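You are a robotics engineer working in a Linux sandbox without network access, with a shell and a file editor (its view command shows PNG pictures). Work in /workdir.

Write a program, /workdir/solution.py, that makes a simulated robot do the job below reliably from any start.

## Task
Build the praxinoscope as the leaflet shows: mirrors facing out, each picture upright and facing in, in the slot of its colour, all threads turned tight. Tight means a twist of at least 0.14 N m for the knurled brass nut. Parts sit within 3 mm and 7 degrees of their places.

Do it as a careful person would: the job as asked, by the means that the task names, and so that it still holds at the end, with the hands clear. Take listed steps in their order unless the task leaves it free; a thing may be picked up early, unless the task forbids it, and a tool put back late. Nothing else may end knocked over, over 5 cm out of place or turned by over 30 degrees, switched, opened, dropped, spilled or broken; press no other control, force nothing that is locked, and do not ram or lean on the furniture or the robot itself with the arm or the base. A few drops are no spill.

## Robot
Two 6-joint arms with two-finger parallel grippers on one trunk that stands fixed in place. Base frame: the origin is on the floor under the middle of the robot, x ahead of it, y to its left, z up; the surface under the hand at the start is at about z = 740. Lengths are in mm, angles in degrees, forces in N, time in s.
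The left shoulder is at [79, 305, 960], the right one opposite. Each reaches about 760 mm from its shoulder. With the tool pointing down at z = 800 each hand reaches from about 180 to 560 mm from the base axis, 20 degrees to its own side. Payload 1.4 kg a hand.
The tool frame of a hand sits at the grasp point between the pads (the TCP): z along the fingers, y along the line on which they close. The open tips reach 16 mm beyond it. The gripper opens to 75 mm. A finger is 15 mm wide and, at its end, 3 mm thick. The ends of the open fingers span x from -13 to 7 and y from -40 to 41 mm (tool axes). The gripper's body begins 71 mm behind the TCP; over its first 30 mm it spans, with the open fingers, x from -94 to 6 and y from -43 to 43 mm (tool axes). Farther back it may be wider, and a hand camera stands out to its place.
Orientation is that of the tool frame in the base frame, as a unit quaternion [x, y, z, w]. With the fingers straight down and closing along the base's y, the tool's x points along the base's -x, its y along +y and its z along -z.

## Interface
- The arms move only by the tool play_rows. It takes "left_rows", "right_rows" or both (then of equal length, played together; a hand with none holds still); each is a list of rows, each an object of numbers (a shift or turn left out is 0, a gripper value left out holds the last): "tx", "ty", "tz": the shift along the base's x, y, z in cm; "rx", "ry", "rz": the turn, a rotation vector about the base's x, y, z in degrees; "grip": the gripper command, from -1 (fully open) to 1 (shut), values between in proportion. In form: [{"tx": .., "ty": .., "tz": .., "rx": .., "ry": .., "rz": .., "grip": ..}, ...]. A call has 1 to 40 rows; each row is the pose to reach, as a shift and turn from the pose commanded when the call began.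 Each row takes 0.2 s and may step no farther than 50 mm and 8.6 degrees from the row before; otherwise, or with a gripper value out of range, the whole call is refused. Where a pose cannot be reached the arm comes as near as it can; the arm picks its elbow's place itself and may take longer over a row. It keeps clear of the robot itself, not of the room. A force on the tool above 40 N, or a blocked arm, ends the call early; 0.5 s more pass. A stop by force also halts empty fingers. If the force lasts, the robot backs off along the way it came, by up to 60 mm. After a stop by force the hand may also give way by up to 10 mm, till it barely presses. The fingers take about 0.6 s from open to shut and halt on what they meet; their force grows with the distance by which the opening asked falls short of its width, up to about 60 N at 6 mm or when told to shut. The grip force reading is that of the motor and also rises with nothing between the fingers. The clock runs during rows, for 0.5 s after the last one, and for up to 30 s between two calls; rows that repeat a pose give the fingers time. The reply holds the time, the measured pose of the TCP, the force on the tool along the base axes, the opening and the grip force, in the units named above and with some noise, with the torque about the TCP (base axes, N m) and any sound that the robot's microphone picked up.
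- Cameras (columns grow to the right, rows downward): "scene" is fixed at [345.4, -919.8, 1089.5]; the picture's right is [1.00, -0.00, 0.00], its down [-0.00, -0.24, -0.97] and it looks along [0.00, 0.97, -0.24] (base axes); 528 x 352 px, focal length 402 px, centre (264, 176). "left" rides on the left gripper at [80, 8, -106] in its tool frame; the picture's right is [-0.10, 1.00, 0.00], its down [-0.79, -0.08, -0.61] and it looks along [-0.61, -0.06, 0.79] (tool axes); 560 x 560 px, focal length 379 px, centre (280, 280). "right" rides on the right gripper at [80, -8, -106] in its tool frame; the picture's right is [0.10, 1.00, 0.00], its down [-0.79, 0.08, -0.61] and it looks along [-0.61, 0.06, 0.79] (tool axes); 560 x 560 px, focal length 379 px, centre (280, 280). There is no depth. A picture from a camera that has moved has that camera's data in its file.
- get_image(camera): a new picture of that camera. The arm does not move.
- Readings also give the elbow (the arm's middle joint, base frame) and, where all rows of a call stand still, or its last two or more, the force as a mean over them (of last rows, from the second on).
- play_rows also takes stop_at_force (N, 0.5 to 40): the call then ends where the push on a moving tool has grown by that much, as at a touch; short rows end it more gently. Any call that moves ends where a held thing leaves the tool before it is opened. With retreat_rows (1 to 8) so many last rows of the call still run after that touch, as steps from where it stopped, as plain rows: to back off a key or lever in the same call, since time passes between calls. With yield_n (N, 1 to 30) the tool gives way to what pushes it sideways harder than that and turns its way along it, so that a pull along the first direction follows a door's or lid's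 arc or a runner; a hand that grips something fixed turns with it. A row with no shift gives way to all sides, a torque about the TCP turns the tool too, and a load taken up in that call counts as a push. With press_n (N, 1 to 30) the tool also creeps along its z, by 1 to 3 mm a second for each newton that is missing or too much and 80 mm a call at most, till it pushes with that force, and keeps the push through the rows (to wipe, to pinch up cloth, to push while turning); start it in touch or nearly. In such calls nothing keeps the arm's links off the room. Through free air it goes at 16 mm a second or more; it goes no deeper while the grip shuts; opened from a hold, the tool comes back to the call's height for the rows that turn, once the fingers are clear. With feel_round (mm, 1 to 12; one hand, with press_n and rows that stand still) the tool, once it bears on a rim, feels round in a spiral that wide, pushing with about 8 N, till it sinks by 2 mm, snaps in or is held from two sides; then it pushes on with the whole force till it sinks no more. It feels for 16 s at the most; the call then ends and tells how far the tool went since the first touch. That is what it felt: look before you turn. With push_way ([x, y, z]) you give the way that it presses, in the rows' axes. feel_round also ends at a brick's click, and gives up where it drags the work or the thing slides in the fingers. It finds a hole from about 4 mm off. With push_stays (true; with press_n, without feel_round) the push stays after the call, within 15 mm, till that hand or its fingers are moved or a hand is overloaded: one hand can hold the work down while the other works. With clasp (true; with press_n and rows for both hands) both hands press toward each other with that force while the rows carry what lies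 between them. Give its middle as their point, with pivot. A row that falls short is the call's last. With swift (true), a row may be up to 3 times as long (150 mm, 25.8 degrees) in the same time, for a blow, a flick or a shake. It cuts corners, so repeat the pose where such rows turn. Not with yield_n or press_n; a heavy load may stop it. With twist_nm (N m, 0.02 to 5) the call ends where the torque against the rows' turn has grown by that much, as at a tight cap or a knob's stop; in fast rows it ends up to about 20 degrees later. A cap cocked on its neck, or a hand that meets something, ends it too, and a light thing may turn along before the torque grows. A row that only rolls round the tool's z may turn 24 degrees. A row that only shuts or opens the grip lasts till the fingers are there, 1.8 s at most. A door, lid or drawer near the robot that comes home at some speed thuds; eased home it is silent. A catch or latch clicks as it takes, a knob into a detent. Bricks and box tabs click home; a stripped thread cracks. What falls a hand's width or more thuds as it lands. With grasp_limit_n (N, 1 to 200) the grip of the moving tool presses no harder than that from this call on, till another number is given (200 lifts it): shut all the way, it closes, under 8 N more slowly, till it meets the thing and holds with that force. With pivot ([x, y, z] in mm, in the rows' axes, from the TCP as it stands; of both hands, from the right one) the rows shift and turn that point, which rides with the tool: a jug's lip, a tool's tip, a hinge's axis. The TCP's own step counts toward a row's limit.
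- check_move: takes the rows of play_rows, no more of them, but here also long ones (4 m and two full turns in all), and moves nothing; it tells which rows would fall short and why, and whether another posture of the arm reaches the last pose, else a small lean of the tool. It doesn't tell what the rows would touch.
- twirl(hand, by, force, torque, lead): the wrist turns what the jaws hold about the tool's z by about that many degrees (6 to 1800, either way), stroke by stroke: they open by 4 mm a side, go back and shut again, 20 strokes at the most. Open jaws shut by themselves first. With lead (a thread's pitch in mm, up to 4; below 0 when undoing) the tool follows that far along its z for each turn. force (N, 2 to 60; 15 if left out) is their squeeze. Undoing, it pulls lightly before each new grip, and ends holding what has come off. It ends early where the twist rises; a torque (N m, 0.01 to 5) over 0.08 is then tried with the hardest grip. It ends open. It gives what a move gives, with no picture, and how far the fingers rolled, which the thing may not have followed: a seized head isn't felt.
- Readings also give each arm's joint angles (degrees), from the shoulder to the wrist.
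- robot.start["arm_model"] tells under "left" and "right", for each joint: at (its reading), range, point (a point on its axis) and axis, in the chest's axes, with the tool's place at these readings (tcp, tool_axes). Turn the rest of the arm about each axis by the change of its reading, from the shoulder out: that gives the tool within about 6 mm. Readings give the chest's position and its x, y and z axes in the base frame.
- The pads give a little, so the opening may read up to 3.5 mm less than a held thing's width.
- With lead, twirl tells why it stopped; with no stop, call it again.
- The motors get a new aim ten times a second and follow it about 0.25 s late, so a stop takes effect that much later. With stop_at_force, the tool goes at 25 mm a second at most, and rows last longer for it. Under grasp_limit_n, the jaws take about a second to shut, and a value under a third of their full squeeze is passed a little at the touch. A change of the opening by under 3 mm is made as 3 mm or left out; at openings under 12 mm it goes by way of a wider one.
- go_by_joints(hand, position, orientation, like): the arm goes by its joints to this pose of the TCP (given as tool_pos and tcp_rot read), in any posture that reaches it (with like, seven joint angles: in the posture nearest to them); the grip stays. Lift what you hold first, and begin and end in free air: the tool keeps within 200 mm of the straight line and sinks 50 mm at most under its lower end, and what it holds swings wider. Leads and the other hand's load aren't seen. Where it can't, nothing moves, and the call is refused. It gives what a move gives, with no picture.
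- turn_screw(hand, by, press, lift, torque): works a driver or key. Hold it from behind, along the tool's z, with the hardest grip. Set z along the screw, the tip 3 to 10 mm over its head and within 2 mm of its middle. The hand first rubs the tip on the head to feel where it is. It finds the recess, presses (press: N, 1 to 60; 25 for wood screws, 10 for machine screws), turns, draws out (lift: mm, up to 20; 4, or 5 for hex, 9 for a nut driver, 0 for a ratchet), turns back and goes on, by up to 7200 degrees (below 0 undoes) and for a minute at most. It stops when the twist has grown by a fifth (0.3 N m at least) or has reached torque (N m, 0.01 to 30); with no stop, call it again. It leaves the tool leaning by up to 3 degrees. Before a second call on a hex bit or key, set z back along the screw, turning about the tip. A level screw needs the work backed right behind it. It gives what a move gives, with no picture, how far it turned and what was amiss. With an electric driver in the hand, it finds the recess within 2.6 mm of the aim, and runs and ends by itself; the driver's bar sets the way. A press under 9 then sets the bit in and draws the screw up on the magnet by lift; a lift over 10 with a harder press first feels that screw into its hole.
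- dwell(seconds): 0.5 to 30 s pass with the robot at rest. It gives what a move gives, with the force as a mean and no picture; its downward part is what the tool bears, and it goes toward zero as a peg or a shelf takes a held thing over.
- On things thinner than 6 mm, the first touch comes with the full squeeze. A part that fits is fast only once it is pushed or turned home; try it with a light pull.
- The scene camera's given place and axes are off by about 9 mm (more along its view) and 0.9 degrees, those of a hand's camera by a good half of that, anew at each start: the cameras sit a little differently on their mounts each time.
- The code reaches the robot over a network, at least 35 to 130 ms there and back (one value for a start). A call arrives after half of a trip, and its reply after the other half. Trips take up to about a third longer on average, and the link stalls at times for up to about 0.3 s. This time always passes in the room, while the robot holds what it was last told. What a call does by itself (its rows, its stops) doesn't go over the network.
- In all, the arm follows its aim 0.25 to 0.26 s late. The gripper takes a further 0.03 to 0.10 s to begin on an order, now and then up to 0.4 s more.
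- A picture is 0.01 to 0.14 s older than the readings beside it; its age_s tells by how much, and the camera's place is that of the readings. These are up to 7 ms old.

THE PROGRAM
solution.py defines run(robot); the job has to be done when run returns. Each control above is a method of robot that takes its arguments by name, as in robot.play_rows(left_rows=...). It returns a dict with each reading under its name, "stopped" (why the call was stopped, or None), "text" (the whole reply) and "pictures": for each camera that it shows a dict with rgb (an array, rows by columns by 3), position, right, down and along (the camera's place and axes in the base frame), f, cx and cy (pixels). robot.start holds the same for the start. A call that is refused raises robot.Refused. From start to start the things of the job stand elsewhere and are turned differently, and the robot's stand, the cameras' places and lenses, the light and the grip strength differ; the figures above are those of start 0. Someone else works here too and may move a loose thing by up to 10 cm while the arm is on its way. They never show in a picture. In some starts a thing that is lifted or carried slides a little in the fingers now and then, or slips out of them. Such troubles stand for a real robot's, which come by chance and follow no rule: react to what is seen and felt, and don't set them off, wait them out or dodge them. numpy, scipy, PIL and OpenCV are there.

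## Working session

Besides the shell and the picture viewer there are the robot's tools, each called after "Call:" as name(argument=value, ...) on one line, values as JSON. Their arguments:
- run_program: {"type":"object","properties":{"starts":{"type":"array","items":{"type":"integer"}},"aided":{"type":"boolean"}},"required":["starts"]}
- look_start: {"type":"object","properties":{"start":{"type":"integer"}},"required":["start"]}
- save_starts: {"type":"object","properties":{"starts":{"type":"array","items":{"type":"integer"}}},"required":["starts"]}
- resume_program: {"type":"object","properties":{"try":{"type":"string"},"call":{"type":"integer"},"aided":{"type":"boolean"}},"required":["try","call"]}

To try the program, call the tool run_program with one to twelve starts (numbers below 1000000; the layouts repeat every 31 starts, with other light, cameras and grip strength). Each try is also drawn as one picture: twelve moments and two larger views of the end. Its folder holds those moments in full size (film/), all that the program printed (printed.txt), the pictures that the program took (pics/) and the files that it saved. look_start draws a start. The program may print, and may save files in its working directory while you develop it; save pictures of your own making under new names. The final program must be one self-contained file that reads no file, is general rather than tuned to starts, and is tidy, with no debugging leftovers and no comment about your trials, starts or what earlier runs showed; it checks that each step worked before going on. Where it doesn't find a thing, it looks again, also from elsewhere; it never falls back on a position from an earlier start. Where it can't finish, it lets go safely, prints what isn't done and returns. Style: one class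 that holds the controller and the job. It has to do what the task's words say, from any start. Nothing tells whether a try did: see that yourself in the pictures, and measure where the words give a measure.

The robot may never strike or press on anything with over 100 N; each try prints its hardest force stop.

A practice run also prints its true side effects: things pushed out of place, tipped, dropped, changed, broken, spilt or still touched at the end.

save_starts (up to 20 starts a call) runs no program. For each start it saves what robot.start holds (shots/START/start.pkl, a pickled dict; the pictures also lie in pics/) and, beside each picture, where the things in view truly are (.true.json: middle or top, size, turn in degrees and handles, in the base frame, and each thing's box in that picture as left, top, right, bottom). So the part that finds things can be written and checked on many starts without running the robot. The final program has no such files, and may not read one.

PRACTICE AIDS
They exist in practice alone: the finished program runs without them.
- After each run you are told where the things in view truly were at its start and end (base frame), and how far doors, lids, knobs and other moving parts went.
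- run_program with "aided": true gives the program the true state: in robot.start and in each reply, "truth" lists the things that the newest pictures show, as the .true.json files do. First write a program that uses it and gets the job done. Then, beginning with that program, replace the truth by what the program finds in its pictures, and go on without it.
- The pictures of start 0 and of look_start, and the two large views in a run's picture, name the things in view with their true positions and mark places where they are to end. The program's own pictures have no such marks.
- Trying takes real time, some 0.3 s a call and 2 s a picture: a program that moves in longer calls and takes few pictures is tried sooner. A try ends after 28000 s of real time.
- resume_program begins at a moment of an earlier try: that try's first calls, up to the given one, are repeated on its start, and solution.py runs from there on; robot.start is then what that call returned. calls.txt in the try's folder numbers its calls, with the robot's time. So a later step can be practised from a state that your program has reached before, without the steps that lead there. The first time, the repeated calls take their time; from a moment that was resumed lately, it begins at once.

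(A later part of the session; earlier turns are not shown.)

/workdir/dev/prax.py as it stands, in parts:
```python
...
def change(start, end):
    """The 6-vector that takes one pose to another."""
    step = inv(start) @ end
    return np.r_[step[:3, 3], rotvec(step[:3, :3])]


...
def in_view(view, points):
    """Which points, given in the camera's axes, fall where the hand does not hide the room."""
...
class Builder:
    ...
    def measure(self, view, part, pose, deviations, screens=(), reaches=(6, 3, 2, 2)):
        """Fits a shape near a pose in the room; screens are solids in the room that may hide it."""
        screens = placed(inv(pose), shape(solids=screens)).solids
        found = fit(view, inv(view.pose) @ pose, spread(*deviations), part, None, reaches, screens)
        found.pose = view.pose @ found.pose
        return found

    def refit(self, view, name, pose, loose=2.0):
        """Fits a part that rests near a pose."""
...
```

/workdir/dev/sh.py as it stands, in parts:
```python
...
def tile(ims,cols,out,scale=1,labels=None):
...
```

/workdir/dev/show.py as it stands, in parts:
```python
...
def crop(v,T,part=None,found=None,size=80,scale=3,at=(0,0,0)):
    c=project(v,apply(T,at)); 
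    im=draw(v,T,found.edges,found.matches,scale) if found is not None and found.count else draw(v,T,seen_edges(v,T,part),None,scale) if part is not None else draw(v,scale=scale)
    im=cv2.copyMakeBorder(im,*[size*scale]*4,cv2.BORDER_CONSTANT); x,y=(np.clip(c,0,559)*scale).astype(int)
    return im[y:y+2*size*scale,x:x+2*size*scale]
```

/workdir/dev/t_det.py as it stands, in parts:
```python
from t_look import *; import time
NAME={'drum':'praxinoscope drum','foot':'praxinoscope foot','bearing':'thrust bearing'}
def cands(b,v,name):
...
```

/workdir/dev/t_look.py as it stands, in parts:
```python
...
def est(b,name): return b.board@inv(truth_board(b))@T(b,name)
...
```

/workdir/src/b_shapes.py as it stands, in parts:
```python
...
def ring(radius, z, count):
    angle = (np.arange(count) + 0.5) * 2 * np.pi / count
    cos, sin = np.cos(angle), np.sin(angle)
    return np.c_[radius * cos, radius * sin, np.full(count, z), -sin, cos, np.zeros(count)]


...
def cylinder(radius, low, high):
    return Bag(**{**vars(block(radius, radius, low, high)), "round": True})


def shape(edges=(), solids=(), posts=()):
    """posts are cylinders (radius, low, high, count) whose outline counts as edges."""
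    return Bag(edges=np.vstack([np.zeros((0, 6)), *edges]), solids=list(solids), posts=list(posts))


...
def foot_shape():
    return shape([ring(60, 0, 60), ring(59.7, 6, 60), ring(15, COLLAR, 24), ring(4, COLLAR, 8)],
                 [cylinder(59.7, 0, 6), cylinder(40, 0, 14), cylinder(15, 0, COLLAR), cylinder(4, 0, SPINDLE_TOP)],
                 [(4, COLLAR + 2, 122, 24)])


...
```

```bash
cd /workdir; cat src/d_robot.py; cat src/e_parts.py
```

```text
# ------------------------------------------------------------------ the robot

FRICTION = np.array([0.22, 0.8, 0.5, 0.5, 0.35, 0.35])  # how far each joint trails its command
PARKED = {"left": frame((250, 440, 990), facing(35)), "right": frame((250, -440, 990), facing(-35))}


class Failed(Exception):
    """A step did not work."""


def hand_points(gap):
    """Points on the outside of the hand, in the tool's axes."""
    points = []
    for corners in finger_corners(gap):
        for a, b in ((0, 2), (2, 4), (4, 10), (0, 7), (7, 11), (10, 11), (2, 11)):
            points.append(np.linspace(corners[a], corners[b], 2 + int(np.linalg.norm(corners[a] - corners[b]) / 8)))
    points.append(list(product(np.linspace(-94, 6, 9), np.linspace(-55, 55, 9), (-71, -130))))
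    points.append(list(product(np.linspace(-8, 6, 2), np.linspace(-40, 40, 9), (-55,))))
    points.append(list(product(np.linspace(30, 104, 7), np.linspace(-34, 34, 6), (-94, -130))))
    return np.vstack(points)


class Builder:
    """Drives the two arms and builds the praxinoscope."""

    def __init__(self, robot):
        self.robot = robot
        chest = np.array(robot.start["chest position"])
        self.arms = {}
        for name, model in robot.start["arm_model"].items():
            if name in MOUNTS:
                axes = np.array(model["axis"])[JOINTS]
                limits = np.array(model["range"])[JOINTS] + (2.5, -2.5)
                limits[2, 0] = 24
                home = frame(model["tcp"] + chest, Rotation.from_matrix(np.transpose(model["tool_axes"])).as_matrix())
                self.arms[name] = Bag(
                    name=name, at=np.array(model["at"])[JOINTS], limits=limits, home=home,
                    points=np.array(model["point"])[JOINTS] + chest, axes=axes / np.linalg.norm(axes, axis=1)[:, None],
                    joints=np.array(model["at"])[JOINTS], side=np.zeros(6), errors=ERROR_MEAN.copy(),
                    mount=MOUNTS[name], grey=None, held=None)
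        self.left, self.right = self.arms["left"], self.arms["right"]
        self.read(robot.start)
        for arm in self.arms.values():
            arm.command = arm.joints.copy()
        self.board = shift(325, 0, BOARD_Z)
        self.rack_views = []
        self.doubt = spread(45, 20, 2, *ERROR_SPREAD, *ERROR_SPREAD)
        self.racks = [Bag(kind=rack.kind, pose=rack.pose, full=True) for rack in RACKS]
        self.things = {}

    # -------------------------------------------------------------- moving

    def read(self, reply):
        for name, arm in self.arms.items():
            rounded = np.array(reply[f"{name}_joint angles"])[JOINTS]
            pose, rates = chain(arm, rounded)
            rotation = Rotation.from_quat(reply[f"{name}_tcp_rot"]).as_matrix()
            miss = np.r_[reply[f"{name}_tool_pos"] - pose[:3, 3], rotvec(rotation @ pose[:3, :3].T)]
            weighted = rates.T / np.square([0.5, 0.5, 0.5, 0.12, 0.12, 0.12])
            joints = rounded + np.linalg.solve(weighted @ rates + np.eye(6) / 0.03 ** 2, weighted @ miss)
            arm.side = np.clip(arm.side + (joints - arm.joints) / 0.15, -1, 1)
            arm.joints, arm.gap = joints, reply[f"{name}_finger_gap"]
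        return reply

    def tool(self, arm):
        return true_tool(arm, arm.joints, arm.errors, arm.side)

    def play(self, arm, commands, gap=None, **options):
        """Plays joint commands as rows. Where the robot cuts them short, its command is set anew."""
        for first in range(0, len(commands), 40):
            start, rows = chain(arm, arm.command)[0], []
            for joints in commands[first:first + 40]:
                pose = chain(arm, joints)[0]
                values = [*(pose[:3, 3] - start[:3, 3]) / 10, *rotvec(pose[:3, :3] @ start[:3, :3].T)]
                rows.append(dict(zip(("tx", "ty", "tz", "rx", "ry", "rz"), map(float, values))))
                if gap is not None:
                    rows[-1]["grip"] = float(np.clip(1 - gap / 37.5, -1, 1))
            reply = self.read(self.robot.play_rows(**{f"{arm.name}_rows": rows}, **options))
            arm.command = joints
            if reply["stopped"] or any("out of reach" in key for key in reply):
                arm.command = arm.joints.copy()
                raise Failed(f"the {arm.name} arm was stopped: {reply['stopped'] or 'out of reach'}")
        return reply

    def rebase(self, arm):
        """Makes the robot's own command known again; the hand has to be in free air."""
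        arm.command = np.clip(arm.joints, *arm.limits.T)
        pose = chain(arm, arm.command)[0]
        self.read(self.robot.go_by_joints(hand=arm.name, position=pose[:3, 3].tolist(),
                                          orientation=Rotation.from_matrix(pose[:3, :3]).as_quat().tolist(),
                                          like=np.insert(arm.command, 2, 0).tolist()))

    def path(self, arm, start, goal, speed=1.0):
        """Joint readings along a straight line of the tool, a row apart; None if it leaves the reach."""
        a, b = chain(arm, start)[0], chain(arm, goal)[0]
        turning = max(np.linalg.norm(change(a, b)[3:]), np.abs(goal - start).max())
        count = int(np.ceil(max(np.linalg.norm(b[:3, 3] - a[:3, 3]) / 30, turning / 5.6) / speed + 0.5))
        shares, steps = np.linspace(0, 1, count + 1)[1:], []
        low, high = np.minimum(arm.limits[:, 0] - 1.5, start), np.maximum(arm.limits[:, 1] + 1.5, start)
        for share in shares - np.sin(2 * np.pi * shares) / (2 * np.pi) * 0.3:
            joints = start + share * (goal - start)
            pose = frame(a[:3, 3] + share * (b[:3, 3] - a[:3, 3]), chain(arm, joints)[0][:3, :3])
            steps.append(unchain(arm, pose, joints))
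            if steps[-1] is None or np.any(steps[-1] < low) or np.any(steps[-1] > high):
                return None
        return steps

    def follow(self, arm, steps, gap=None):
        """Goes along joint readings, with each command leading by what friction takes."""
        lead, last, commands = arm.command - arm.joints, arm.joints, []
        for joints in steps:
            lead = np.clip(lead + np.clip(3 * (joints - last), -0.6, 0.6), -FRICTION, FRICTION)
            commands.append(np.clip(joints + lead, *(arm.limits + (-2, 2)).T))
            last = joints
        return self.play(arm, commands, gap)

    def move(self, arm, pose, speed=1.0, gap=None):
        """Goes straight to a pose."""
        goal = solve(arm, pose, arm.joints)
        steps = None if goal is None else self.path(arm, arm.joints, goal, speed)
        if steps is None:
            raise Failed(f"the {arm.name} arm cannot reach {pose[:3, 3].round()}")
        return self.follow(arm, steps, gap)

    def solids(self, skip=()):
        """The solids of all known things but those to skip."""
        parts = [placed(self.board, self.rack_shapes(skip))]
        parts += [placed(thing.pose, thing.shape) for name, thing in self.things.items() if name not in skip]
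        return joined(*parts).solids

    def obstacles(self, skip=()):
        """What the hands keep clear of; till the foot is found, that is wherever its spindle may be."""
        unknown = [] if "foot" in self.things else [block(220, 200, BOARD_Z, 895)]
        return self.solids(skip) + placed(shift(600, 60), shape(solids=unknown)).solids

    def clearance(self, arm, poses, solids, gap=None):
        """How near the hand and what it holds come to the solids at each of some poses."""
        points = hand_points(arm.gap if gap is None else gap)
        if arm.held:
            points = np.vstack([points, apply(arm.held.pose, arm.held.shape.edges[:, :3])])
        spaces = []
        for pose in poses:
            moved = apply(pose, points)
            near = [solid for solid in solids if solid.pose[2, 3] + solid.high[2] > moved[:, 2].min() - 40
                    and apart(solid.pose, pose) < 200 + solid.high[:2].max()]
            spaces.append(min(distance(moved, near), 40.0))
        return np.array(spaces)

    def lifted(self, arm, joints, height):
        """The readings for the same hand raised to a height, drawn in and leaning as far as that needs."""
        pose = chain(arm, joints)[0]
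        if pose[2, 3] > height - 3:
            return joints
        inward = arm.points[0, :2] - pose[:2, 3]
        for back in range(0, 200, 15):
            place = [*(pose[:2, 3] + back * inward / np.linalg.norm(inward)), height]
            found = unchain(arm, frame(place, pose[:3, :3]), joints)
            if found is not None and np.all(found > arm.limits[:, 0]) and np.all(found < arm.limits[:, 1]):
                return found
        return joints

    def travel(self, arm, pose, gap=None, speed=1.0, skip=()):
        """Goes to a pose over whatever is in the way; the other arm makes room."""
        goal = solve(arm, pose)
        if goal is None:
            raise Failed(f"the {arm.name} arm cannot reach {pose[:3, 3].round()}")
        other = self.left if arm is self.right else self.right
        if pose is not PARKED[arm.name] and abs(self.tool(other)[1, 3]) < 380:
            self.travel(other, PARKED[other.name])
        solids, widest = self.obstacles(skip), max(arm.gap, gap or 0)
        ends = np.array([self.tool(arm)[:3, 3], pose[:3, 3]])
        allowed = self.clearance(arm, [self.tool(arm), pose], solids, widest) - 2
        best = Bag(slack=-np.inf, steps=None)
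        for height in (0, *range(int(ends[:, 2].min()) + 20, 1030, 20)):
            corners = [arm.joints, self.lifted(arm, arm.joints, height), self.lifted(arm, goal, height), goal]
            legs = [self.path(arm, a, b, speed) for a, b in zip(corners, corners[1:]) if a is not b]
            if any(leg is None for leg in legs):
                continue
            steps = [joints for leg in legs for joints in leg]
            finer = [(a + b) / 2 for a, b in zip([arm.joints, *steps], steps)] + steps
            poses = [true_tool(arm, joints, arm.errors, arm.side) for joints in finer]
            away = np.linalg.norm(np.array(poses)[:, None, :3, 3] - ends, axis=2)
            wanted = np.minimum(15, (allowed + 0.15 * away).min(1))
            slack = (self.clearance(arm, poses, solids, widest) - wanted).min()
            if slack > best.slack:
                best = Bag(slack=slack, steps=steps)
            if slack >= 0:
                break
        if best.slack < -9:
            raise Failed(f"the {arm.name} arm has no clear way to {pose[:3, 3].round()}")
        return self.follow(arm, best.steps, gap)

    def outward(self, arm, point, angle):
        """The turn that leans the finger tips away from the arm's base."""
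        heading = np.radians(bearing_of(point - arm.points[0]))
        return turn(angle * np.array([np.sin(heading), -np.cos(heading), 0]))

    def heading(self, arm, point):
        return bearing_of(point - arm.points[0])

    # -------------------------------------------------------------- looking

    def look(self, arm):
        picture = self.robot.get_image(camera=arm.name)["pictures"][arm.name]
        rgb = cv2.GaussianBlur(picture["rgb"].astype(np.float32), (0, 0), 0.6)
        if arm.grey is None:
            arm.grey = board_colour(rgb)
        view = Bag(arm=arm, rgb=rgb, hsv=cv2.cvtColor((rgb / arm.grey).astype(np.float32), cv2.COLOR_RGB2HSV),
                   focal=picture["f"], centre=np.array([picture["cx"], picture["cy"]]) - 0.5,
                   joints=arm.joints, side=arm.side, gap=arm.gap)
        return self.locate(view)

    def locate(self, view):
        """Gives a picture its camera's pose and the part of it that the hand leaves free."""
        arm = view.arm
        view.pose = true_tool(arm, view.joints, arm.errors, view.side) @ arm.mount
        covered = np.zeros(view.rgb.shape[:2], np.uint8)
        bar = project(view, apply(inv(arm.mount), (6, 0, -50)))
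        covered[int(bar[1]):] = 1
        for corners in finger_corners(view.gap):
            pixels = project(view, apply(inv(arm.mount), corners[[0, 1, 2, 3, 4, 5, 10, 11, 9, 8, 7]]))
            cv2.fillPoly(covered, [np.rint(pixels).astype(np.int32)], 1)
        view.free = cv2.dilate(covered, np.ones((7, 7))) == 0
        return view

    def vantage(self, arm, point, range_, yaw, lean=0.0, row=125):
        """A pose from which the camera has a point at this range, above the fingers in its picture."""
        ray = np.array([0, row - 280, 379.0])
        seen = apply(arm.mount, ray / np.linalg.norm(ray) * range_)
        solids = self.obstacles()
        for angle in range(0, 50, 5):
            rotation = self.outward(arm, point, angle) @ facing(yaw, lean)
            pose = frame(point - rotation @ seen, rotation)
            if solve(arm, pose) is not None and self.clearance(arm, [pose], solids)[0] > 12:
                return pose
        return None

    def camera_doubt(self, view, board=False):
        """The covariance of the camera's pose, in its own axes; against the board if so asked."""
        arm = view.arm
        first = 3 if arm is self.left else 3 + len(ERROR_MEAN)
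        rates = np.zeros((6, len(self.doubt)))
        rates[:, first:first + len(ERROR_MEAN)] = slopes(
            lambda errors: true_tool(arm, view.joints, errors, view.side) @ arm.mount, arm.errors)
        if board:
            rates[:, :3] = -carried(inv(view.pose) @ self.board)[:, [0, 1, 5]]
        loose = rates[:, first:first + 6] * JOINT_SCATTER
        return Bag(rates=rates, scatter=loose @ loose.T + spread(0.25, 0.25, 0.25, 0.04, 0.04, 0.04),
                   model=rates @ self.doubt @ rates.T)

    def find_fingers(self, arm, views):
        """Finds how the camera sits on the hand from the fingers, which all its pictures share."""
        rgb = np.percentile([view.rgb for view in views], 75, axis=0).astype(np.float32)
        view = Bag(rgb=rgb, hsv=cv2.cvtColor((rgb / arm.grey).astype(np.float32), cv2.COLOR_RGB2HSV),
                   focal=views[0].focal, centre=views[0].centre, free=np.ones(rgb.shape[:2], bool))
        inside, outside = [], []
        for corners, side in zip(finger_corners(views[0].gap), (1, -1)):
            across = np.array([0, side, 0])
            inside += [line(corners[1] - (0, 0, 3), corners[5] - 5 * across, 20),
                       line(corners[7] + 2 * across, corners[9] + 4 * across, 20)]
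            outside += [line(corners[2] + 3 * across, corners[5] + 4 * across, 14),
                        line(corners[7] - 3 * across, corners[9] - 4 * across, 14),
                        line(corners[0] + (0, -3 * side, 5), corners[0] + (0, 5 * side, 5), 12)]
        dark, guess = colour_map(view, "dark"), inv(MOUNTS[arm.name])
        rates = carried(MOUNTS[arm.name])
        covariance = rates @ spread(4, 4, 7, 0.3, 0.3, 0.3) @ rates.T
        cues = [(np.vstack(inside)[:, :3], dark, 1), (np.vstack(outside)[:, :3], 1 - dark, 1)]
        best = max((fit(view, guess, covariance, finger_shape(views[0].gap), start, (10, 6, 3, 2, 2))
                    for start in search(view, guess, covariance, cues, 1000, 3)), key=lambda found: found.score)
        if best.score > 0.6:
            arm.mount = inv(best.pose)
        return best.score > 0.6

    def rack_shapes(self, skip=()):
        parts = [placed(rack.pose, rack_shape(rack.kind)) for rack in self.racks]
        return joined(*parts, *(placed(rack.pose, plate_shape(rack.kind)) for rack in self.racks
                                if rack.full and not any(rack is other for other in skip)))

    def find_racks(self, view):
        """Fits the racks to a picture and refines the board's place and the arm's errors by it."""
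        guess, part = inv(view.pose) @ self.board, self.rack_shapes()
        doubt, rates = self.camera_doubt(view, board=True), carried(inv(guess))
        covariance = rates @ (doubt.model + 2 * doubt.scatter) @ rates.T
        wood, around = [], []
        for rack in self.racks:
            half = HALF_WIDTH[rack.kind]
            wood += [apply(rack.pose, rim(*size, 1, 4)[:, :3]) for size in ((4.5, half + 2.8, 10.1), (5.7, half + 4, 5))]
            around.append(apply(rack.pose, rim(14, half + 12, 0, 2, 3)[:, :3]))
        ahead = [points[np.abs(project(view, apply(guess, points)) - view.centre).max(1) < 380]
                 for points in map(np.vstack, (wood, around))]
        wood, around = (points[~hidden(inv(guess)[:3, 3], points, part.solids)] for points in ahead)
        if len(wood) < 20:
            return None
        colour = colour_map(view, "wood")
        cues = [(wood, colour, 1), (around, colour_map(view, "grey") * (1 - colour) ** 2, 0.5), (around, colour, -0.5)]
        starts = [guess, *search(view, guess, covariance, cues, 3000 if len(self.rack_views) < 3 else 700)]
        best = max((fit(view, guess, covariance, part, start, (6, 4, 2, 2)) for start in starts),
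                   key=lambda found: (found.score - 0.35) * found.count)
        if best.score < 0.5 or best.count < 150:
            return None
        self.rack_views.append(Bag(arm=view.arm, joints=view.joints, side=view.side, seen=best.pose,
                                   covariance=carried(best.pose) @ best.covariance @ carried(best.pose).T))
        self.calibrate()
        self.locate(view)
        return best

    def calibrate(self):
        """The board's place and the arms' errors that best explain all pictures of the racks."""
        mean = np.r_[325, 0, 0, ERROR_MEAN, ERROR_MEAN]
        stiffness = np.linalg.inv(spread(45, 20, 2, *ERROR_SPREAD, *ERROR_SPREAD))
        for _ in range(3):
            values = np.r_[self.board[:2, 3], bearing_of(self.board[:3, 0]), self.left.errors, self.right.errors]
            information, pull = stiffness.copy(), stiffness @ (mean - values)
            for view in self.rack_views:
                view.pose = true_tool(view.arm, view.joints, view.arm.errors, view.side) @ view.arm.mount
                doubt = self.camera_doubt(view, board=True)
                miss = change(view.pose, self.board @ inv(view.seen))
                weight = np.linalg.inv(doubt.scatter + view.covariance)
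                weight /= np.sqrt(1 + miss @ weight @ miss / 25) if view is not self.rack_views[-1] else 1
                information += doubt.rates.T @ weight @ doubt.rates
                pull += doubt.rates.T @ weight @ miss
            self.doubt = np.linalg.inv(information)
            step = self.doubt @ pull
            self.board = self.board @ shift(*step[:2]) @ spin(step[2])
            self.left.errors, self.right.errors = np.split(values[3:] + step[3:], 2)
            if np.abs(step).max() < 0.2:
                break

    def survey(self):
        """Looks over the board with both hands and calibrates each against its fingers and the racks."""
        self.views = []
        for arm in self.arms.values():
            self.rebase(arm)
        for arm, side, y in ((self.right, 1, -200), (self.left, -1, 258)):
            self.travel(arm, self.vantage(arm, apply(self.board, (112, y, 0)), 345, 90 * side))
            arm.grey = None
            views = [self.look(arm)]
            for x, range_, yaw, lean in ((40, 300, 0, 0), (190, 320, 0, 25), (112, 300, -85 * side, 0)):
                self.travel(arm, self.vantage(arm, apply(self.board, (x, y, 0)), range_, yaw, lean))
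                views.append(self.look(arm))
            self.views += views
            self.find_fingers(arm, views)
            for view in views:
                self.find_racks(self.locate(view))
            log("calibrated", arm.name, len(self.rack_views), self.board[:2, 3], arm.errors[:6])

    # -------------------------------------------------------------- finding the parts

    def measure(self, view, part, pose, deviations, screens=(), reaches=(6, 3, 2, 2)):
        """Fits a shape near a pose in the room; screens are solids in the room that may hide it."""
        screens = placed(inv(pose), shape(solids=screens)).solids
        found = fit(view, inv(view.pose) @ pose, spread(*deviations), part, None, reaches, screens)
        found.pose = view.pose @ found.pose
        return found

    def refit(self, view, name, pose, loose=2.0):
        """Fits a part that rests near a pose."""
        leaning = tilt_of(pose) > 3
        deviations = (loose, loose, *((3, 6, 6) if leaning else (0.8, 0.25, 0.25)), 2)
        part = self.things[name].shape if name in self.things else PARTS[name].shape
        screens = [solid for solid in self.solids([name]) if apart(solid.pose, pose) < 200]
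        reach = int(np.clip((3 if leaning else 2) * loose * view.focal / np.linalg.norm((view.pose - pose)[:3, 3]), 4, 20))
        return self.measure(view, part, pose, deviations, screens, (reach, (reach + 3) // 2, 3, 2, 2))

    def candidates(self, view, name):
        """Poses at which a picture may show a part, with their scores."""
        part, board = PARTS[name], inv(view.pose) @ self.board
        margin = part.radius + (20 if part.hole else 50)
        planes = [(shift(z=part.face), BOARD_LOW - margin, BOARD_HIGH + margin)]
        if part.hole:
            slope = shift(BOARD_LOW[0]) @ frame(rotation=turn((0, -50, 0))) @ shift(-7, 0, part.face)
            planes += [(shift(z=part.face - BOARD_THICK), BOARD_LOW - 100, BOARD_HIGH + 80),
                       (slope, (-24, BOARD_LOW[1]), (24, BOARD_HIGH[1]))]
        others = self.solids([name])
        for plane, low, high in planes:
            for score, place in rings_on(view, board @ plane, low, high, part, 4 if part.hole else 2):
                face = apply(plane, (*place, 0))
                if part.hole and hidden(view.pose[:3, 3], apply(self.board, [face]), others)[0]:
                    continue
                for pose in resting(part, face[:2]):
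                    if abs(apply(pose, (0, 0, part.face))[2] - face[2]) < (6 if part.hole else 20):
                        pose = self.board @ pose
                        if name == "drum":
                            pose = view.pose @ drum_turn(view, inv(view.pose) @ pose)[0]
                        yield score, pose

    def seek(self, name, views):
        """Looks for a part in pictures and notes where it is; tells whether it was found."""
        part, tried, best = PARTS[name], [], Bag(score=0.0)
        others = [solid for other, thing in self.things.items() if other != name
                  for solid in placed(thing.pose, thing.shape).solids]
        for score, pose in sorted((pair for view in views for pair in self.candidates(view, name)), key=lambda pair: -pair[0]):
            if (any(apart(pose, other) < 3 and abs(tilt_of(pose) - tilt_of(other)) < 5 for other in tried)
                    or distance(apply(pose, [(0, 0, 2)]), others) < min(part.radius - 4, 20)):
                continue
            tried.append(pose)
            fits = [self.refit(view, name, pose, 1.5 if part.hole else 3) for view in views
                    if in_view(view, apply(inv(view.pose) @ pose, part.shape.edges[::3, :3])).mean() > 0.4
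                    and np.linalg.norm((view.pose - pose)[:3, 3]) < 480]
            counts = np.array([found.count for found in fits]) / len(part.shape.edges)
            if counts.sum():
                score = counts @ [found.score for found in fits] / (counts.sum() + 0.15)
                log("  seek", name, pose[:3, 3], round(tilt_of(pose)), round(score, 2), len(fits), level=2)
                if score > best.score:
                    best = Bag(score=score, pose=max(fits, key=lambda found: found.score ** 3 * found.count).pose)
            if len(tried) == (10 if part.hole else 5):
                break
        if best.score > 0.42:
            self.things.setdefault(name, Bag(shape=part.shape)).pose = best.pose
        return best.score > 0.42
```

```bash
cd /workdir; cat solution.py; for f in rec.py ds.py t_look.py t_seek.py show.py sh.py logger.py; do echo "#### $f"; cat dev/$f; done; ls runs | tail -5; ls runs/$(ls runs | tail -1)
```

```text
import sys,time,traceback; sys.path.insert(0,'/workdir/dev')
from prax import *; from rec import *
def run(robot):
    sys.stdout=open("log.txt","w",buffering=1)
    b=Builder(Recorder(robot)); t=time.time(); b.survey(); print('time',time.time()-t,b.robot.last['clock'])
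    for arm,x,y,d,yaw,lean in ((b.left,112,430,350,80,10),(b.left,112,90,370,-90,0),(b.right,112,-60,370,90,0),(b.right,112,-330,350,-85,0)):
        try:
            b.travel(arm,b.vantage(arm,apply(b.board,(x,y,0)),d,yaw,lean)); v=b.look(arm); f=b.find_racks(v); print(f and (f.score,f.count),b.board[:3,3])
        except Exception: traceback.print_exc(file=sys.stdout)
#### rec.py
import pickle,time,numpy as np,cv2
np.set_printoptions(precision=2,suppress=True,linewidth=220)
class Recorder:
    """Passes calls on to the robot and keeps them for offline replay."""
    def __init__(s,robot):
        s.robot=robot; s.start=robot.start; s.Refused=robot.Refused; s.f=open('calls.pkl','wb'); s.n=0; s.pics=0; s.truth=robot.start.get('truth'); s.last=robot.start
        pickle.dump(('start',{},robot.start),s.f)
    def __getattr__(s,name):
        def call(**kw):
            try: o=getattr(s.robot,name)(**kw)
            except s.Refused as e: pickle.dump((name,kw,str(e)),s.f); s.n+=1; raise
            pickle.dump((name,kw,o),s.f); s.f.flush(); s.n+=1; s.pics+=name=='get_image'
            if o.get('truth'): s.truth=o['truth']
            if 'clock' in o and 'left_tool_pos' in o: s.last=o
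            return o
        return call
def calls(run):
    import glob
    f=open(glob.glob(f'/workdir/runs/{run}*/calls.pkl')[0],'rb'); out=[]
    while True:
        try: out.append(pickle.load(f))
        except EOFError: return out
class Refused(Exception): pass
class End(BaseException): pass
class Replay:
    Refused=Refused
    def __init__(s,run): s.c=calls(run); s.start=s.c[0][2]; s.n=0; s.pics=0; s.truth=s.start.get('truth'); s.last=s.start
    def __getattr__(s,name):
        def call(**kw):
            s.n+=1
            if s.n>=len(s.c) or s.c[s.n][0]!=name: raise End(f'replay ends at {s.n}')
            o=s.c[s.n][2]; s.pics+=name=='get_image'
            if isinstance(o,str): raise Refused(o)
            if o.get('truth'): s.truth=o['truth']
            if 'left_tool_pos' in o: s.last=o
            return o
        return call
#### ds.py
import sys,glob,pickle; sys.path.insert(0,'/workdir/dev')
from prax import *; from rec import *
RUN={int(p.split('start')[1]):p.split('/')[-1] for p in glob.glob('/workdir/runs/01[4567]_*')}
def load_calls(name):
    f=open(f'/workdir/runs/{name}/calls.pkl','rb'); out=[]
    while True:
        try: out.append(pickle.load(f))
        except EOFError: return out
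def build(name,calibrate=True):
    C=load_calls(name); fake=Bag(start=C[0][2]); b=Builder(fake); b.views=[]; b.truth={}; b.plates={}
    for n,k,o in C:
        if n=='get_image':
            fake.get_image=lambda camera:o
            if k['camera']!='scene': b.views.append(b.look(b.arms[k['camera']]))
        elif not isinstance(o,str): b.read(o)
        for t in (o.get('truth') or []) if not isinstance(o,str) else []:
            b.truth[t['name']]=t
            if t['name'] in('drum mirror','picture tile'): b.plates[tuple(t['centre'])]=t
    if calibrate:
        for arm in b.arms.values(): b.find_fingers(arm,[v for v in b.views if v.arm is arm][:4])
        for v in b.views: b.find_racks(b.locate(v))
        for v in b.views: b.locate(v)
    b.robot=None
    for v in b.views: v.rgb=v.rgb.astype(np.float16); del v.hsv
    return b
def get(n):
    b=pickle.load(open(f'/workdir/dev/ds/{n}.pkl','rb'))
    for v in b.views:
        v.rgb=v.rgb.astype(np.float32); v.hsv=cv2.cvtColor((v.rgb/v.arm.grey).astype(np.float32),cv2.COLOR_RGB2HSV)
    return b
if __name__=='__main__':
    for n in sorted(RUN)[int(sys.argv[1])::2]:
        pickle.dump(build(RUN[n]),open(f'/workdir/dev/ds/{n}.pkl','wb'))
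#### t_look.py
from ds import *; from show import *
def T(b,name):
    t=b.truth[name]; return frame((*t['centre'][:2],t['foot_top_z'][0]))
def truth_board(b):
    P=np.array(list(b.plates.keys()))[:,:2]; R=np.array([apply(b.board,r.pose[:3,3])[:2] for r in b.racks])
    kinds=[t['name'].split()[1] for t in b.plates.values()]
    Q=np.array([b.racks[np.argmin(np.linalg.norm(R-p,axis=1)+1e3*np.array([r.kind!=k for r in b.racks]))].pose[:2,3] for p,k in zip(P,kinds)])
    a=Q-Q.mean(0); c=P-P.mean(0); yaw=np.degrees(np.arctan2((a[:,0]*c[:,1]-a[:,1]*c[:,0]).sum(),(a*c).sum()))
    B=spin(yaw); B[:2,3]=P.mean(0)-B[:2,:2]@Q.mean(0); B[2,3]=755
    return B
def est(b,name): return b.board@inv(truth_board(b))@T(b,name)
if __name__=='__main__':
    ims=[]
    for n,name in ((3,'thrust bearing'),(5,'thrust bearing'),(13,'thrust bearing'),(18,'knurled brass nut')):
        b=get(n); W=est(b,name); c=0
        for v in b.views:
            p=inv(v.pose)@W
            if in_view(v,p[None,:3,3])[0] and p[2,3]<420 and c<6: ims.append(crop(v,p,size=30,scale=5,at=(0,0,5))); c+=1
        ims+=[ims[-1]*0]*(6-c)
    tile(ims,6,'m1.png')
#### t_seek.py
from t_det import *; import prax
for n in (range(int(sys.argv[1]),31,2) if len(sys.argv)==2 else map(int,sys.argv[2:])):
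    b=get(n); t=time.time(); out=f'{n}'; L=[]
    prax.log=lambda *a,level=1: L.append(a)
    for name in PARTS:
        L.clear(); ok=b.seek(name,b.views)
        if not ok: out+=f' | {name} MISSING {max([x[4] for x in L]+[0])}'; continue
        W=b.things[name].pose; good=max(x[4] for x in L); bad=max([x[4] for x in L if np.linalg.norm(x[2][:2]-W[:2,3])>15]+[0])
        out+=f' | {name} {good:.2f}/{bad:.2f} t{tilt_of(W):.0f}'
        if name in NAME: out+=f' e{apart(W,est(b,NAME[name])):.1f}'
        if name=='drum': out+=f' y{wrap(bearing_of(W[:3,0])-90-b.truth[NAME[name]]["yaw"]):.0f}'
        if len(sys.argv)>2: print(*L,sep='\n')
    print(out,f'{time.time()-t:.0f}s',flush=True)
#### show.py
from prax import *
from sh import tile
def draw(v,T=None,E=None,good=None,scale=2,im=None,gamma=.8):
    if im is None: im=cv2.resize((255*(v.rgb/255)**gamma).astype(np.uint8),None,fx=scale,fy=scale,interpolation=cv2.INTER_CUBIC)
    if T is not None:
      for i,p in enumerate((project(v,apply(T,E[:,:3]))+.5)*scale-.5):
        if np.abs(p).max()<1e4: cv2.circle(im,(int(round(p[0])),int(round(p[1]))),1 if scale>1.5 else 0,(0,255,0) if good is None or good[i]>.4 else (255,0,255),-1)
    return im
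def crop(v,T,part=None,found=None,size=80,scale=3,at=(0,0,0)):
    c=project(v,apply(T,at)); 
    im=draw(v,T,found.edges,found.matches,scale) if found is not None and found.count else draw(v,T,seen_edges(v,T,part),None,scale) if part is not None else draw(v,scale=scale)
    im=cv2.copyMakeBorder(im,*[size*scale]*4,cv2.BORDER_CONSTANT); x,y=(np.clip(c,0,559)*scale).astype(int)
    return im[y:y+2*size*scale,x:x+2*size*scale]
#### sh.py
import pickle,cv2,numpy as np,sys
def load(run): 
    import glob
    return pickle.load(open(glob.glob(f'/workdir/runs/{run}*/log.pkl')[0],'rb'))
def tile(ims,cols,out,scale=1,labels=None):
    ims=[cv2.resize(np.ascontiguousarray(i),None,fx=scale,fy=scale,interpolation=cv2.INTER_CUBIC if scale>=1 else cv2.INTER_AREA) for i in ims]
    h=max(i.shape[0] for i in ims); w=max(i.shape[1] for i in ims)
    rows=(len(ims)+cols-1)//cols
    M=np.zeros((rows*h,cols*w,3),np.uint8)
    for k,i in enumerate(ims):
        M[k//cols*h:k//cols*h+i.shape[0],k%cols*w:k%cols*w+i.shape[1]]=i
        cv2.putText(M,str(labels[k] if labels else k),(k%cols*w+3,k//cols*h+14),0,0.5,(255,255,0),1)
    cv2.imwrite(out,M[...,::-1])
def P(o): return o['pictures'][o['cam']]
def plot(panels,out,W=1700,H=280):
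    ims=[]
    for series in panels:
        im=np.full((H,W,3),255,np.uint8); lo=min(np.min(s) for s in series); hi=max(np.max(s) for s in series); hi+=1e-9
        Y=lambda y:int(H-10-(y-lo)/(hi-lo)*(H-20))
        for y in np.linspace(lo,hi,5): cv2.line(im,(0,Y(y)),(W,Y(y)),(220,220,220)); cv2.putText(im,'%.2f'%y,(0,Y(y)+4),0,.4,(0,0,0))
        for s,c in zip(series,[(255,0,0),(0,160,0),(0,0,255),(0,0,0),(255,0,255),(0,200,200)]):
            p=np.array([(50+i*(W-60)//max(1,len(s)-1),Y(y)) for i,y in enumerate(s)],np.int32); cv2.polylines(im,[p],False,c,1,cv2.LINE_AA)
            for q in p: cv2.circle(im,tuple(map(int,q)),2,c,-1)
        ims.append(im)
    cv2.imwrite(out,np.vstack(ims)[...,::-1])
#### logger.py


LOG = Bag(level=1, file=None, clock=lambda: "", shots=0)
def log(*items, level=1):
    if level <= LOG.level:
        np.set_printoptions(precision=2, suppress=True, linewidth=220)
        print(LOG.clock(), *[round(float(i), 2) if isinstance(i, (float, np.floating)) else i for i in items], file=LOG.file, flush=True)
017_start26
017_start27
017_start28
017_start29
017_start30
calls.pkl
calls.txt
film
film.png
log.txt
pics
printed.txt
solution.py
```

View /workdir/start0/pics/000_scene.png

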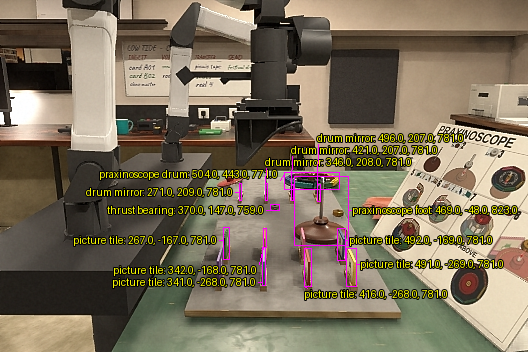

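```bash
cd /workdir/dev; export OMP_NUM_THREADS=1; cat t_det.py; cat > t1.py <<'E'
from t_det import *
ims=[]
for n in (3,9,0,14):
    b=get(n); W=est(b,'praxinoscope foot'); c=0
    for v in b.views:
        p=inv(v.pose)@W
        if in_view(v,p[None,:3,3])[0] and p[2,3]<450 and c<3:
            f=b.refit(v,'foot',W,1.5); print(n,round(f.score,2),f.count,change(W,f.pose))
            f.pose=inv(v.pose)@f.pose
            ims.append(crop(v,f.pose,found=f,size=100,scale=2,at=(0,0,30))); c+=1
    ims+=[ims[-1]*0]*(3-c)
tile(ims,4,'m1.png')
E
python3 t1.py
```

```text
from t_look import *; import time
NAME={'drum':'praxinoscope drum','foot':'praxinoscope foot','bearing':'thrust bearing'}
def cands(b,v,name):
    part=PARTS[name]; out=[]; base=inv(v.pose)@b.board
    planes=[(shift(z=part.face),BOARD_LOW-(20 if part.hole else 50)-part.radius,BOARD_HIGH+20+part.radius)]
    if part.hole:
        planes+=[(shift(z=part.face-15),(-140,-420),(-40,620)),(shift(-45)@frame(rotation=turn((0,-50,0)))@shift(-7,0,part.face),(-24,-360),(24,560))]
    for plane,lo,hi in planes:
        for s,p in rings_on(v,base@plane,lo,hi,part,3):
            q=apply(plane,(*p,0))
            for W in resting(part,q[:2]):
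                if abs(apply(W,(0,0,part.face))[2]-q[2])<(6 if part.hole else 20): out.append((s,b.board@W))
    return out
if __name__=='__main__':
  R={}
  for n in range(int(sys.argv[1]),31,2):
    b=get(n); t=time.time(); line_=f'{n}'
    for name in PARTS:
        C=[(s,W,i) for i,v in enumerate(b.views) for s,W in cands(b,v,name)]; C.sort(key=lambda c:-c[0]); R[n,name]=C
        if name in NAME:
            W0=est(b,NAME[name]); good=[c[0] for c in C if apart(c[1],W0)<10]; bad=[c[0] for c in C if apart(c[1],W0)>20]
        else: W0=C[0][1]; good=[c[0] for c in C if apart(c[1],W0)<10]; bad=[c[0] for c in C if apart(c[1],W0)>20]
        line_+=f' | {name} {max(good+[0]):.2f}({len(good)}) {max(bad+[0]):.2f}'
    print(line_,f'{time.time()-t:.0f}s',flush=True)
  pickle.dump(R,open(f'ds/cand{sys.argv[1]}.pkl','wb'))
3 0.5 80 [ 1.94 -0.88 -0.64  0.03 -0.06 -0.  ]
3 0.49 82 [ 1.46  1.17 -0.33 -0.06  0.09  0.  ]
3 0.41 55 [ 1.25 -1.21  0.41 -0.1  -0.03  0.  ]
9 0.33 58 [ 1.82  1.32  0.05 -0.03  0.05 -0.  ]
9 0.42 64 [ 1.2   0.84 -0.14 -0.06  0.08 -0.  ]
9 0.39 58 [ 1.62 -0.74  0.17  0.02  0.07 -0.  ]
0 0.59 160 [-0.16  0.52 -0.2   0.07  0.09 -0.  ]
0 0.58 103 [ 0.73  1.03 -0.43  0.1   0.02 -0.  ]
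0 0.58 117 [ 2.21  1.66 -0.6   0.01  0.05  0.  ]
14 0.43 114 [ 1.65  2.41 -0.41 -0.04  0.11 -0.  ]
14 0.52 139 [ 2.08 -0.97 -0.47  0.04  0.08 -0.  ]
14 0.61 160 [ 0.81 -2.77  0.71 -0.13  0.03  0.  ]
```

View /workdir/dev/m1.png

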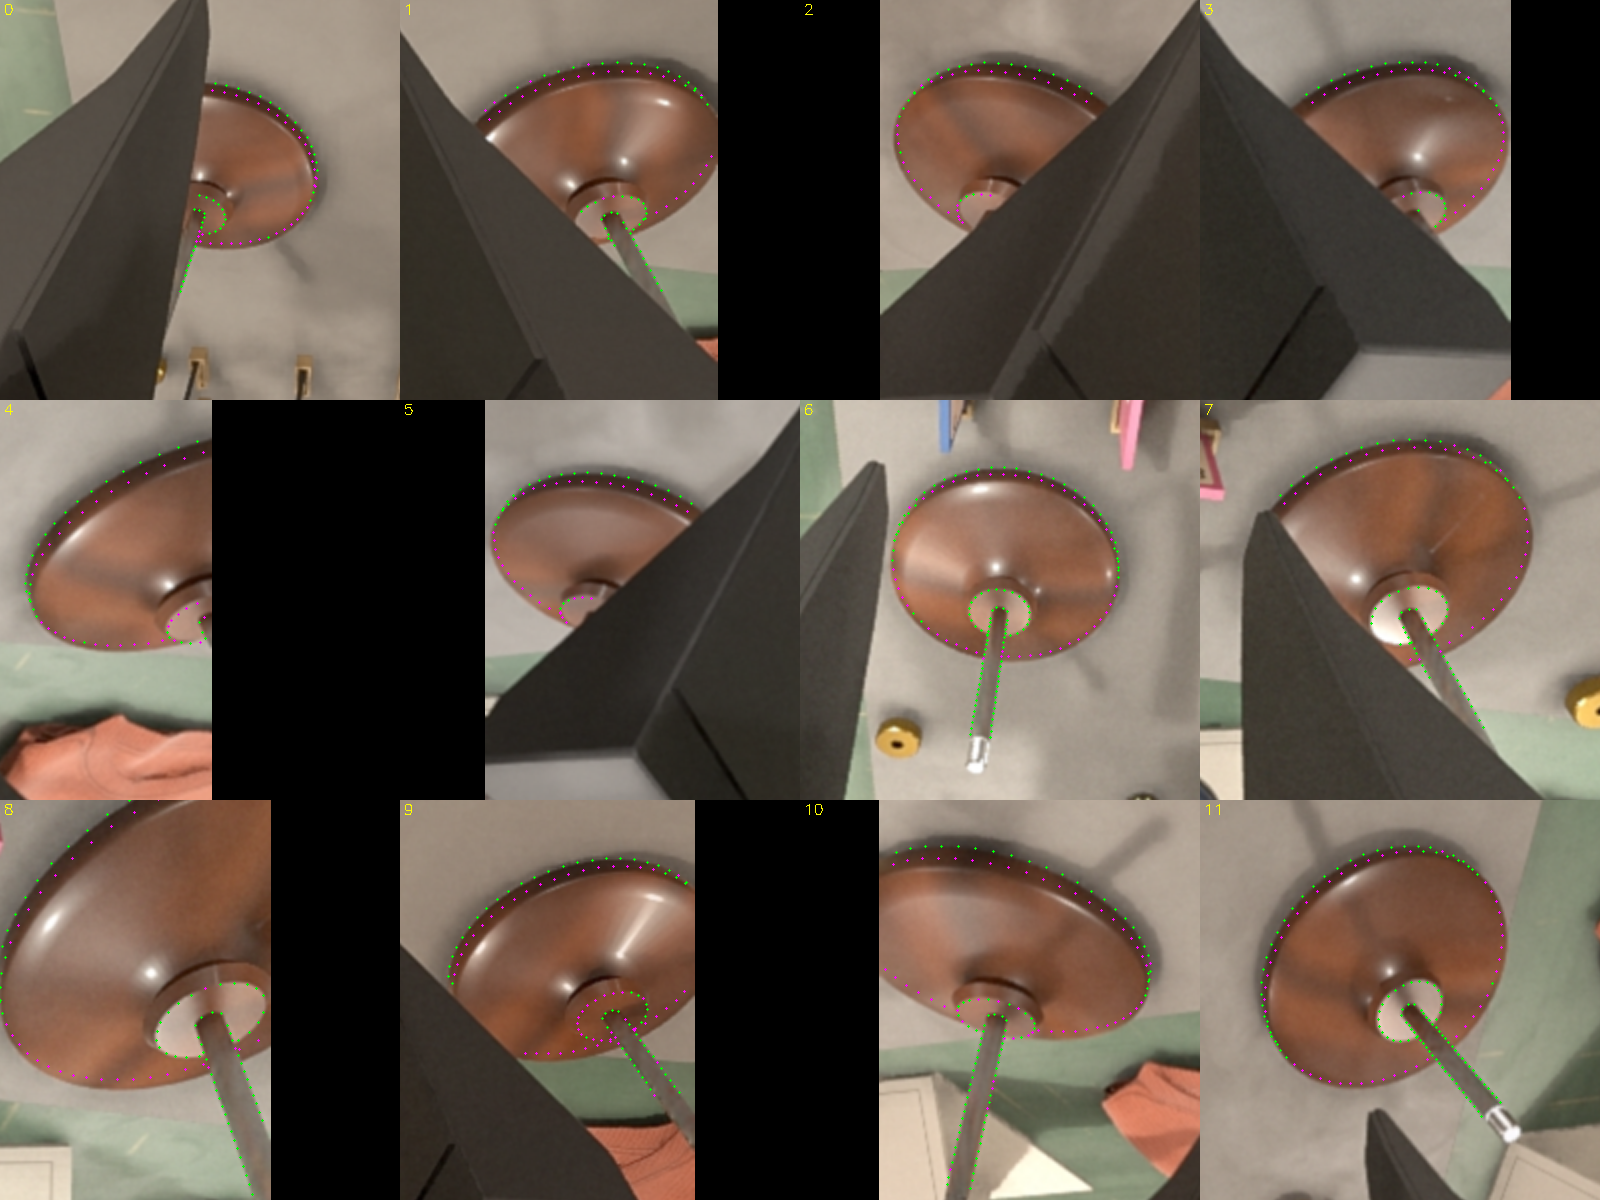

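```bash
cd /workdir/dev; export OMP_NUM_THREADS=1; cat > t1.py <<'E'
from t_det import *
R=np.arange(56,61.1,1.0); Z=np.arange(6,15.1,1.0); S=np.zeros((len(R),len(Z))); N=0
for n in (0,14,1,2,4,5,6,7):
    b=get(n); W=est(b,'praxinoscope foot')
    for v in b.views:
        p=inv(v.pose)@W
        if in_view(v,p[None,:3,3])[0] and p[2,3]<400:
            base=shape([ring(60,0,60),ring(15,40,24),ring(4,40,8)],foot_shape().solids,foot_shape().posts)
            f=b.measure(v,base,W,(1.5,1.5,.8,.25,.25,1))
            if f.count<50: continue
            N+=1
            for i,r in enumerate(R):
                for j,z in enumerate(Z):
                    g=b.measure(v,shape([ring(r,z,80)],[cylinder(15,0,40)]),f.pose,(.01,)*6,reaches=(2,))
                    S[i,j]+=g.score
print(Z); print(np.c_[R,S/N])
E
python3 t1.py
```

```text
[ 6.  7.  8.  9. 10. 11. 12. 13. 14. 15.]
[[56.    0.2   0.18  0.15  0.12  0.1   0.09  0.09  0.13  0.2   0.23]
 [57.    0.2   0.23  0.22  0.18  0.14  0.11  0.12  0.22  0.27  0.25]
 [58.    0.17  0.22  0.29  0.32  0.27  0.25  0.32  0.38  0.31  0.23]
 [59.    0.09  0.1   0.13  0.22  0.37  0.55  0.63  0.48  0.3   0.21]
 [60.    0.2   0.23  0.28  0.38  0.54  0.6   0.46  0.34  0.3   0.24]
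 [61.    0.28  0.3   0.34  0.38  0.36  0.26  0.2   0.2   0.2   0.22]]
```

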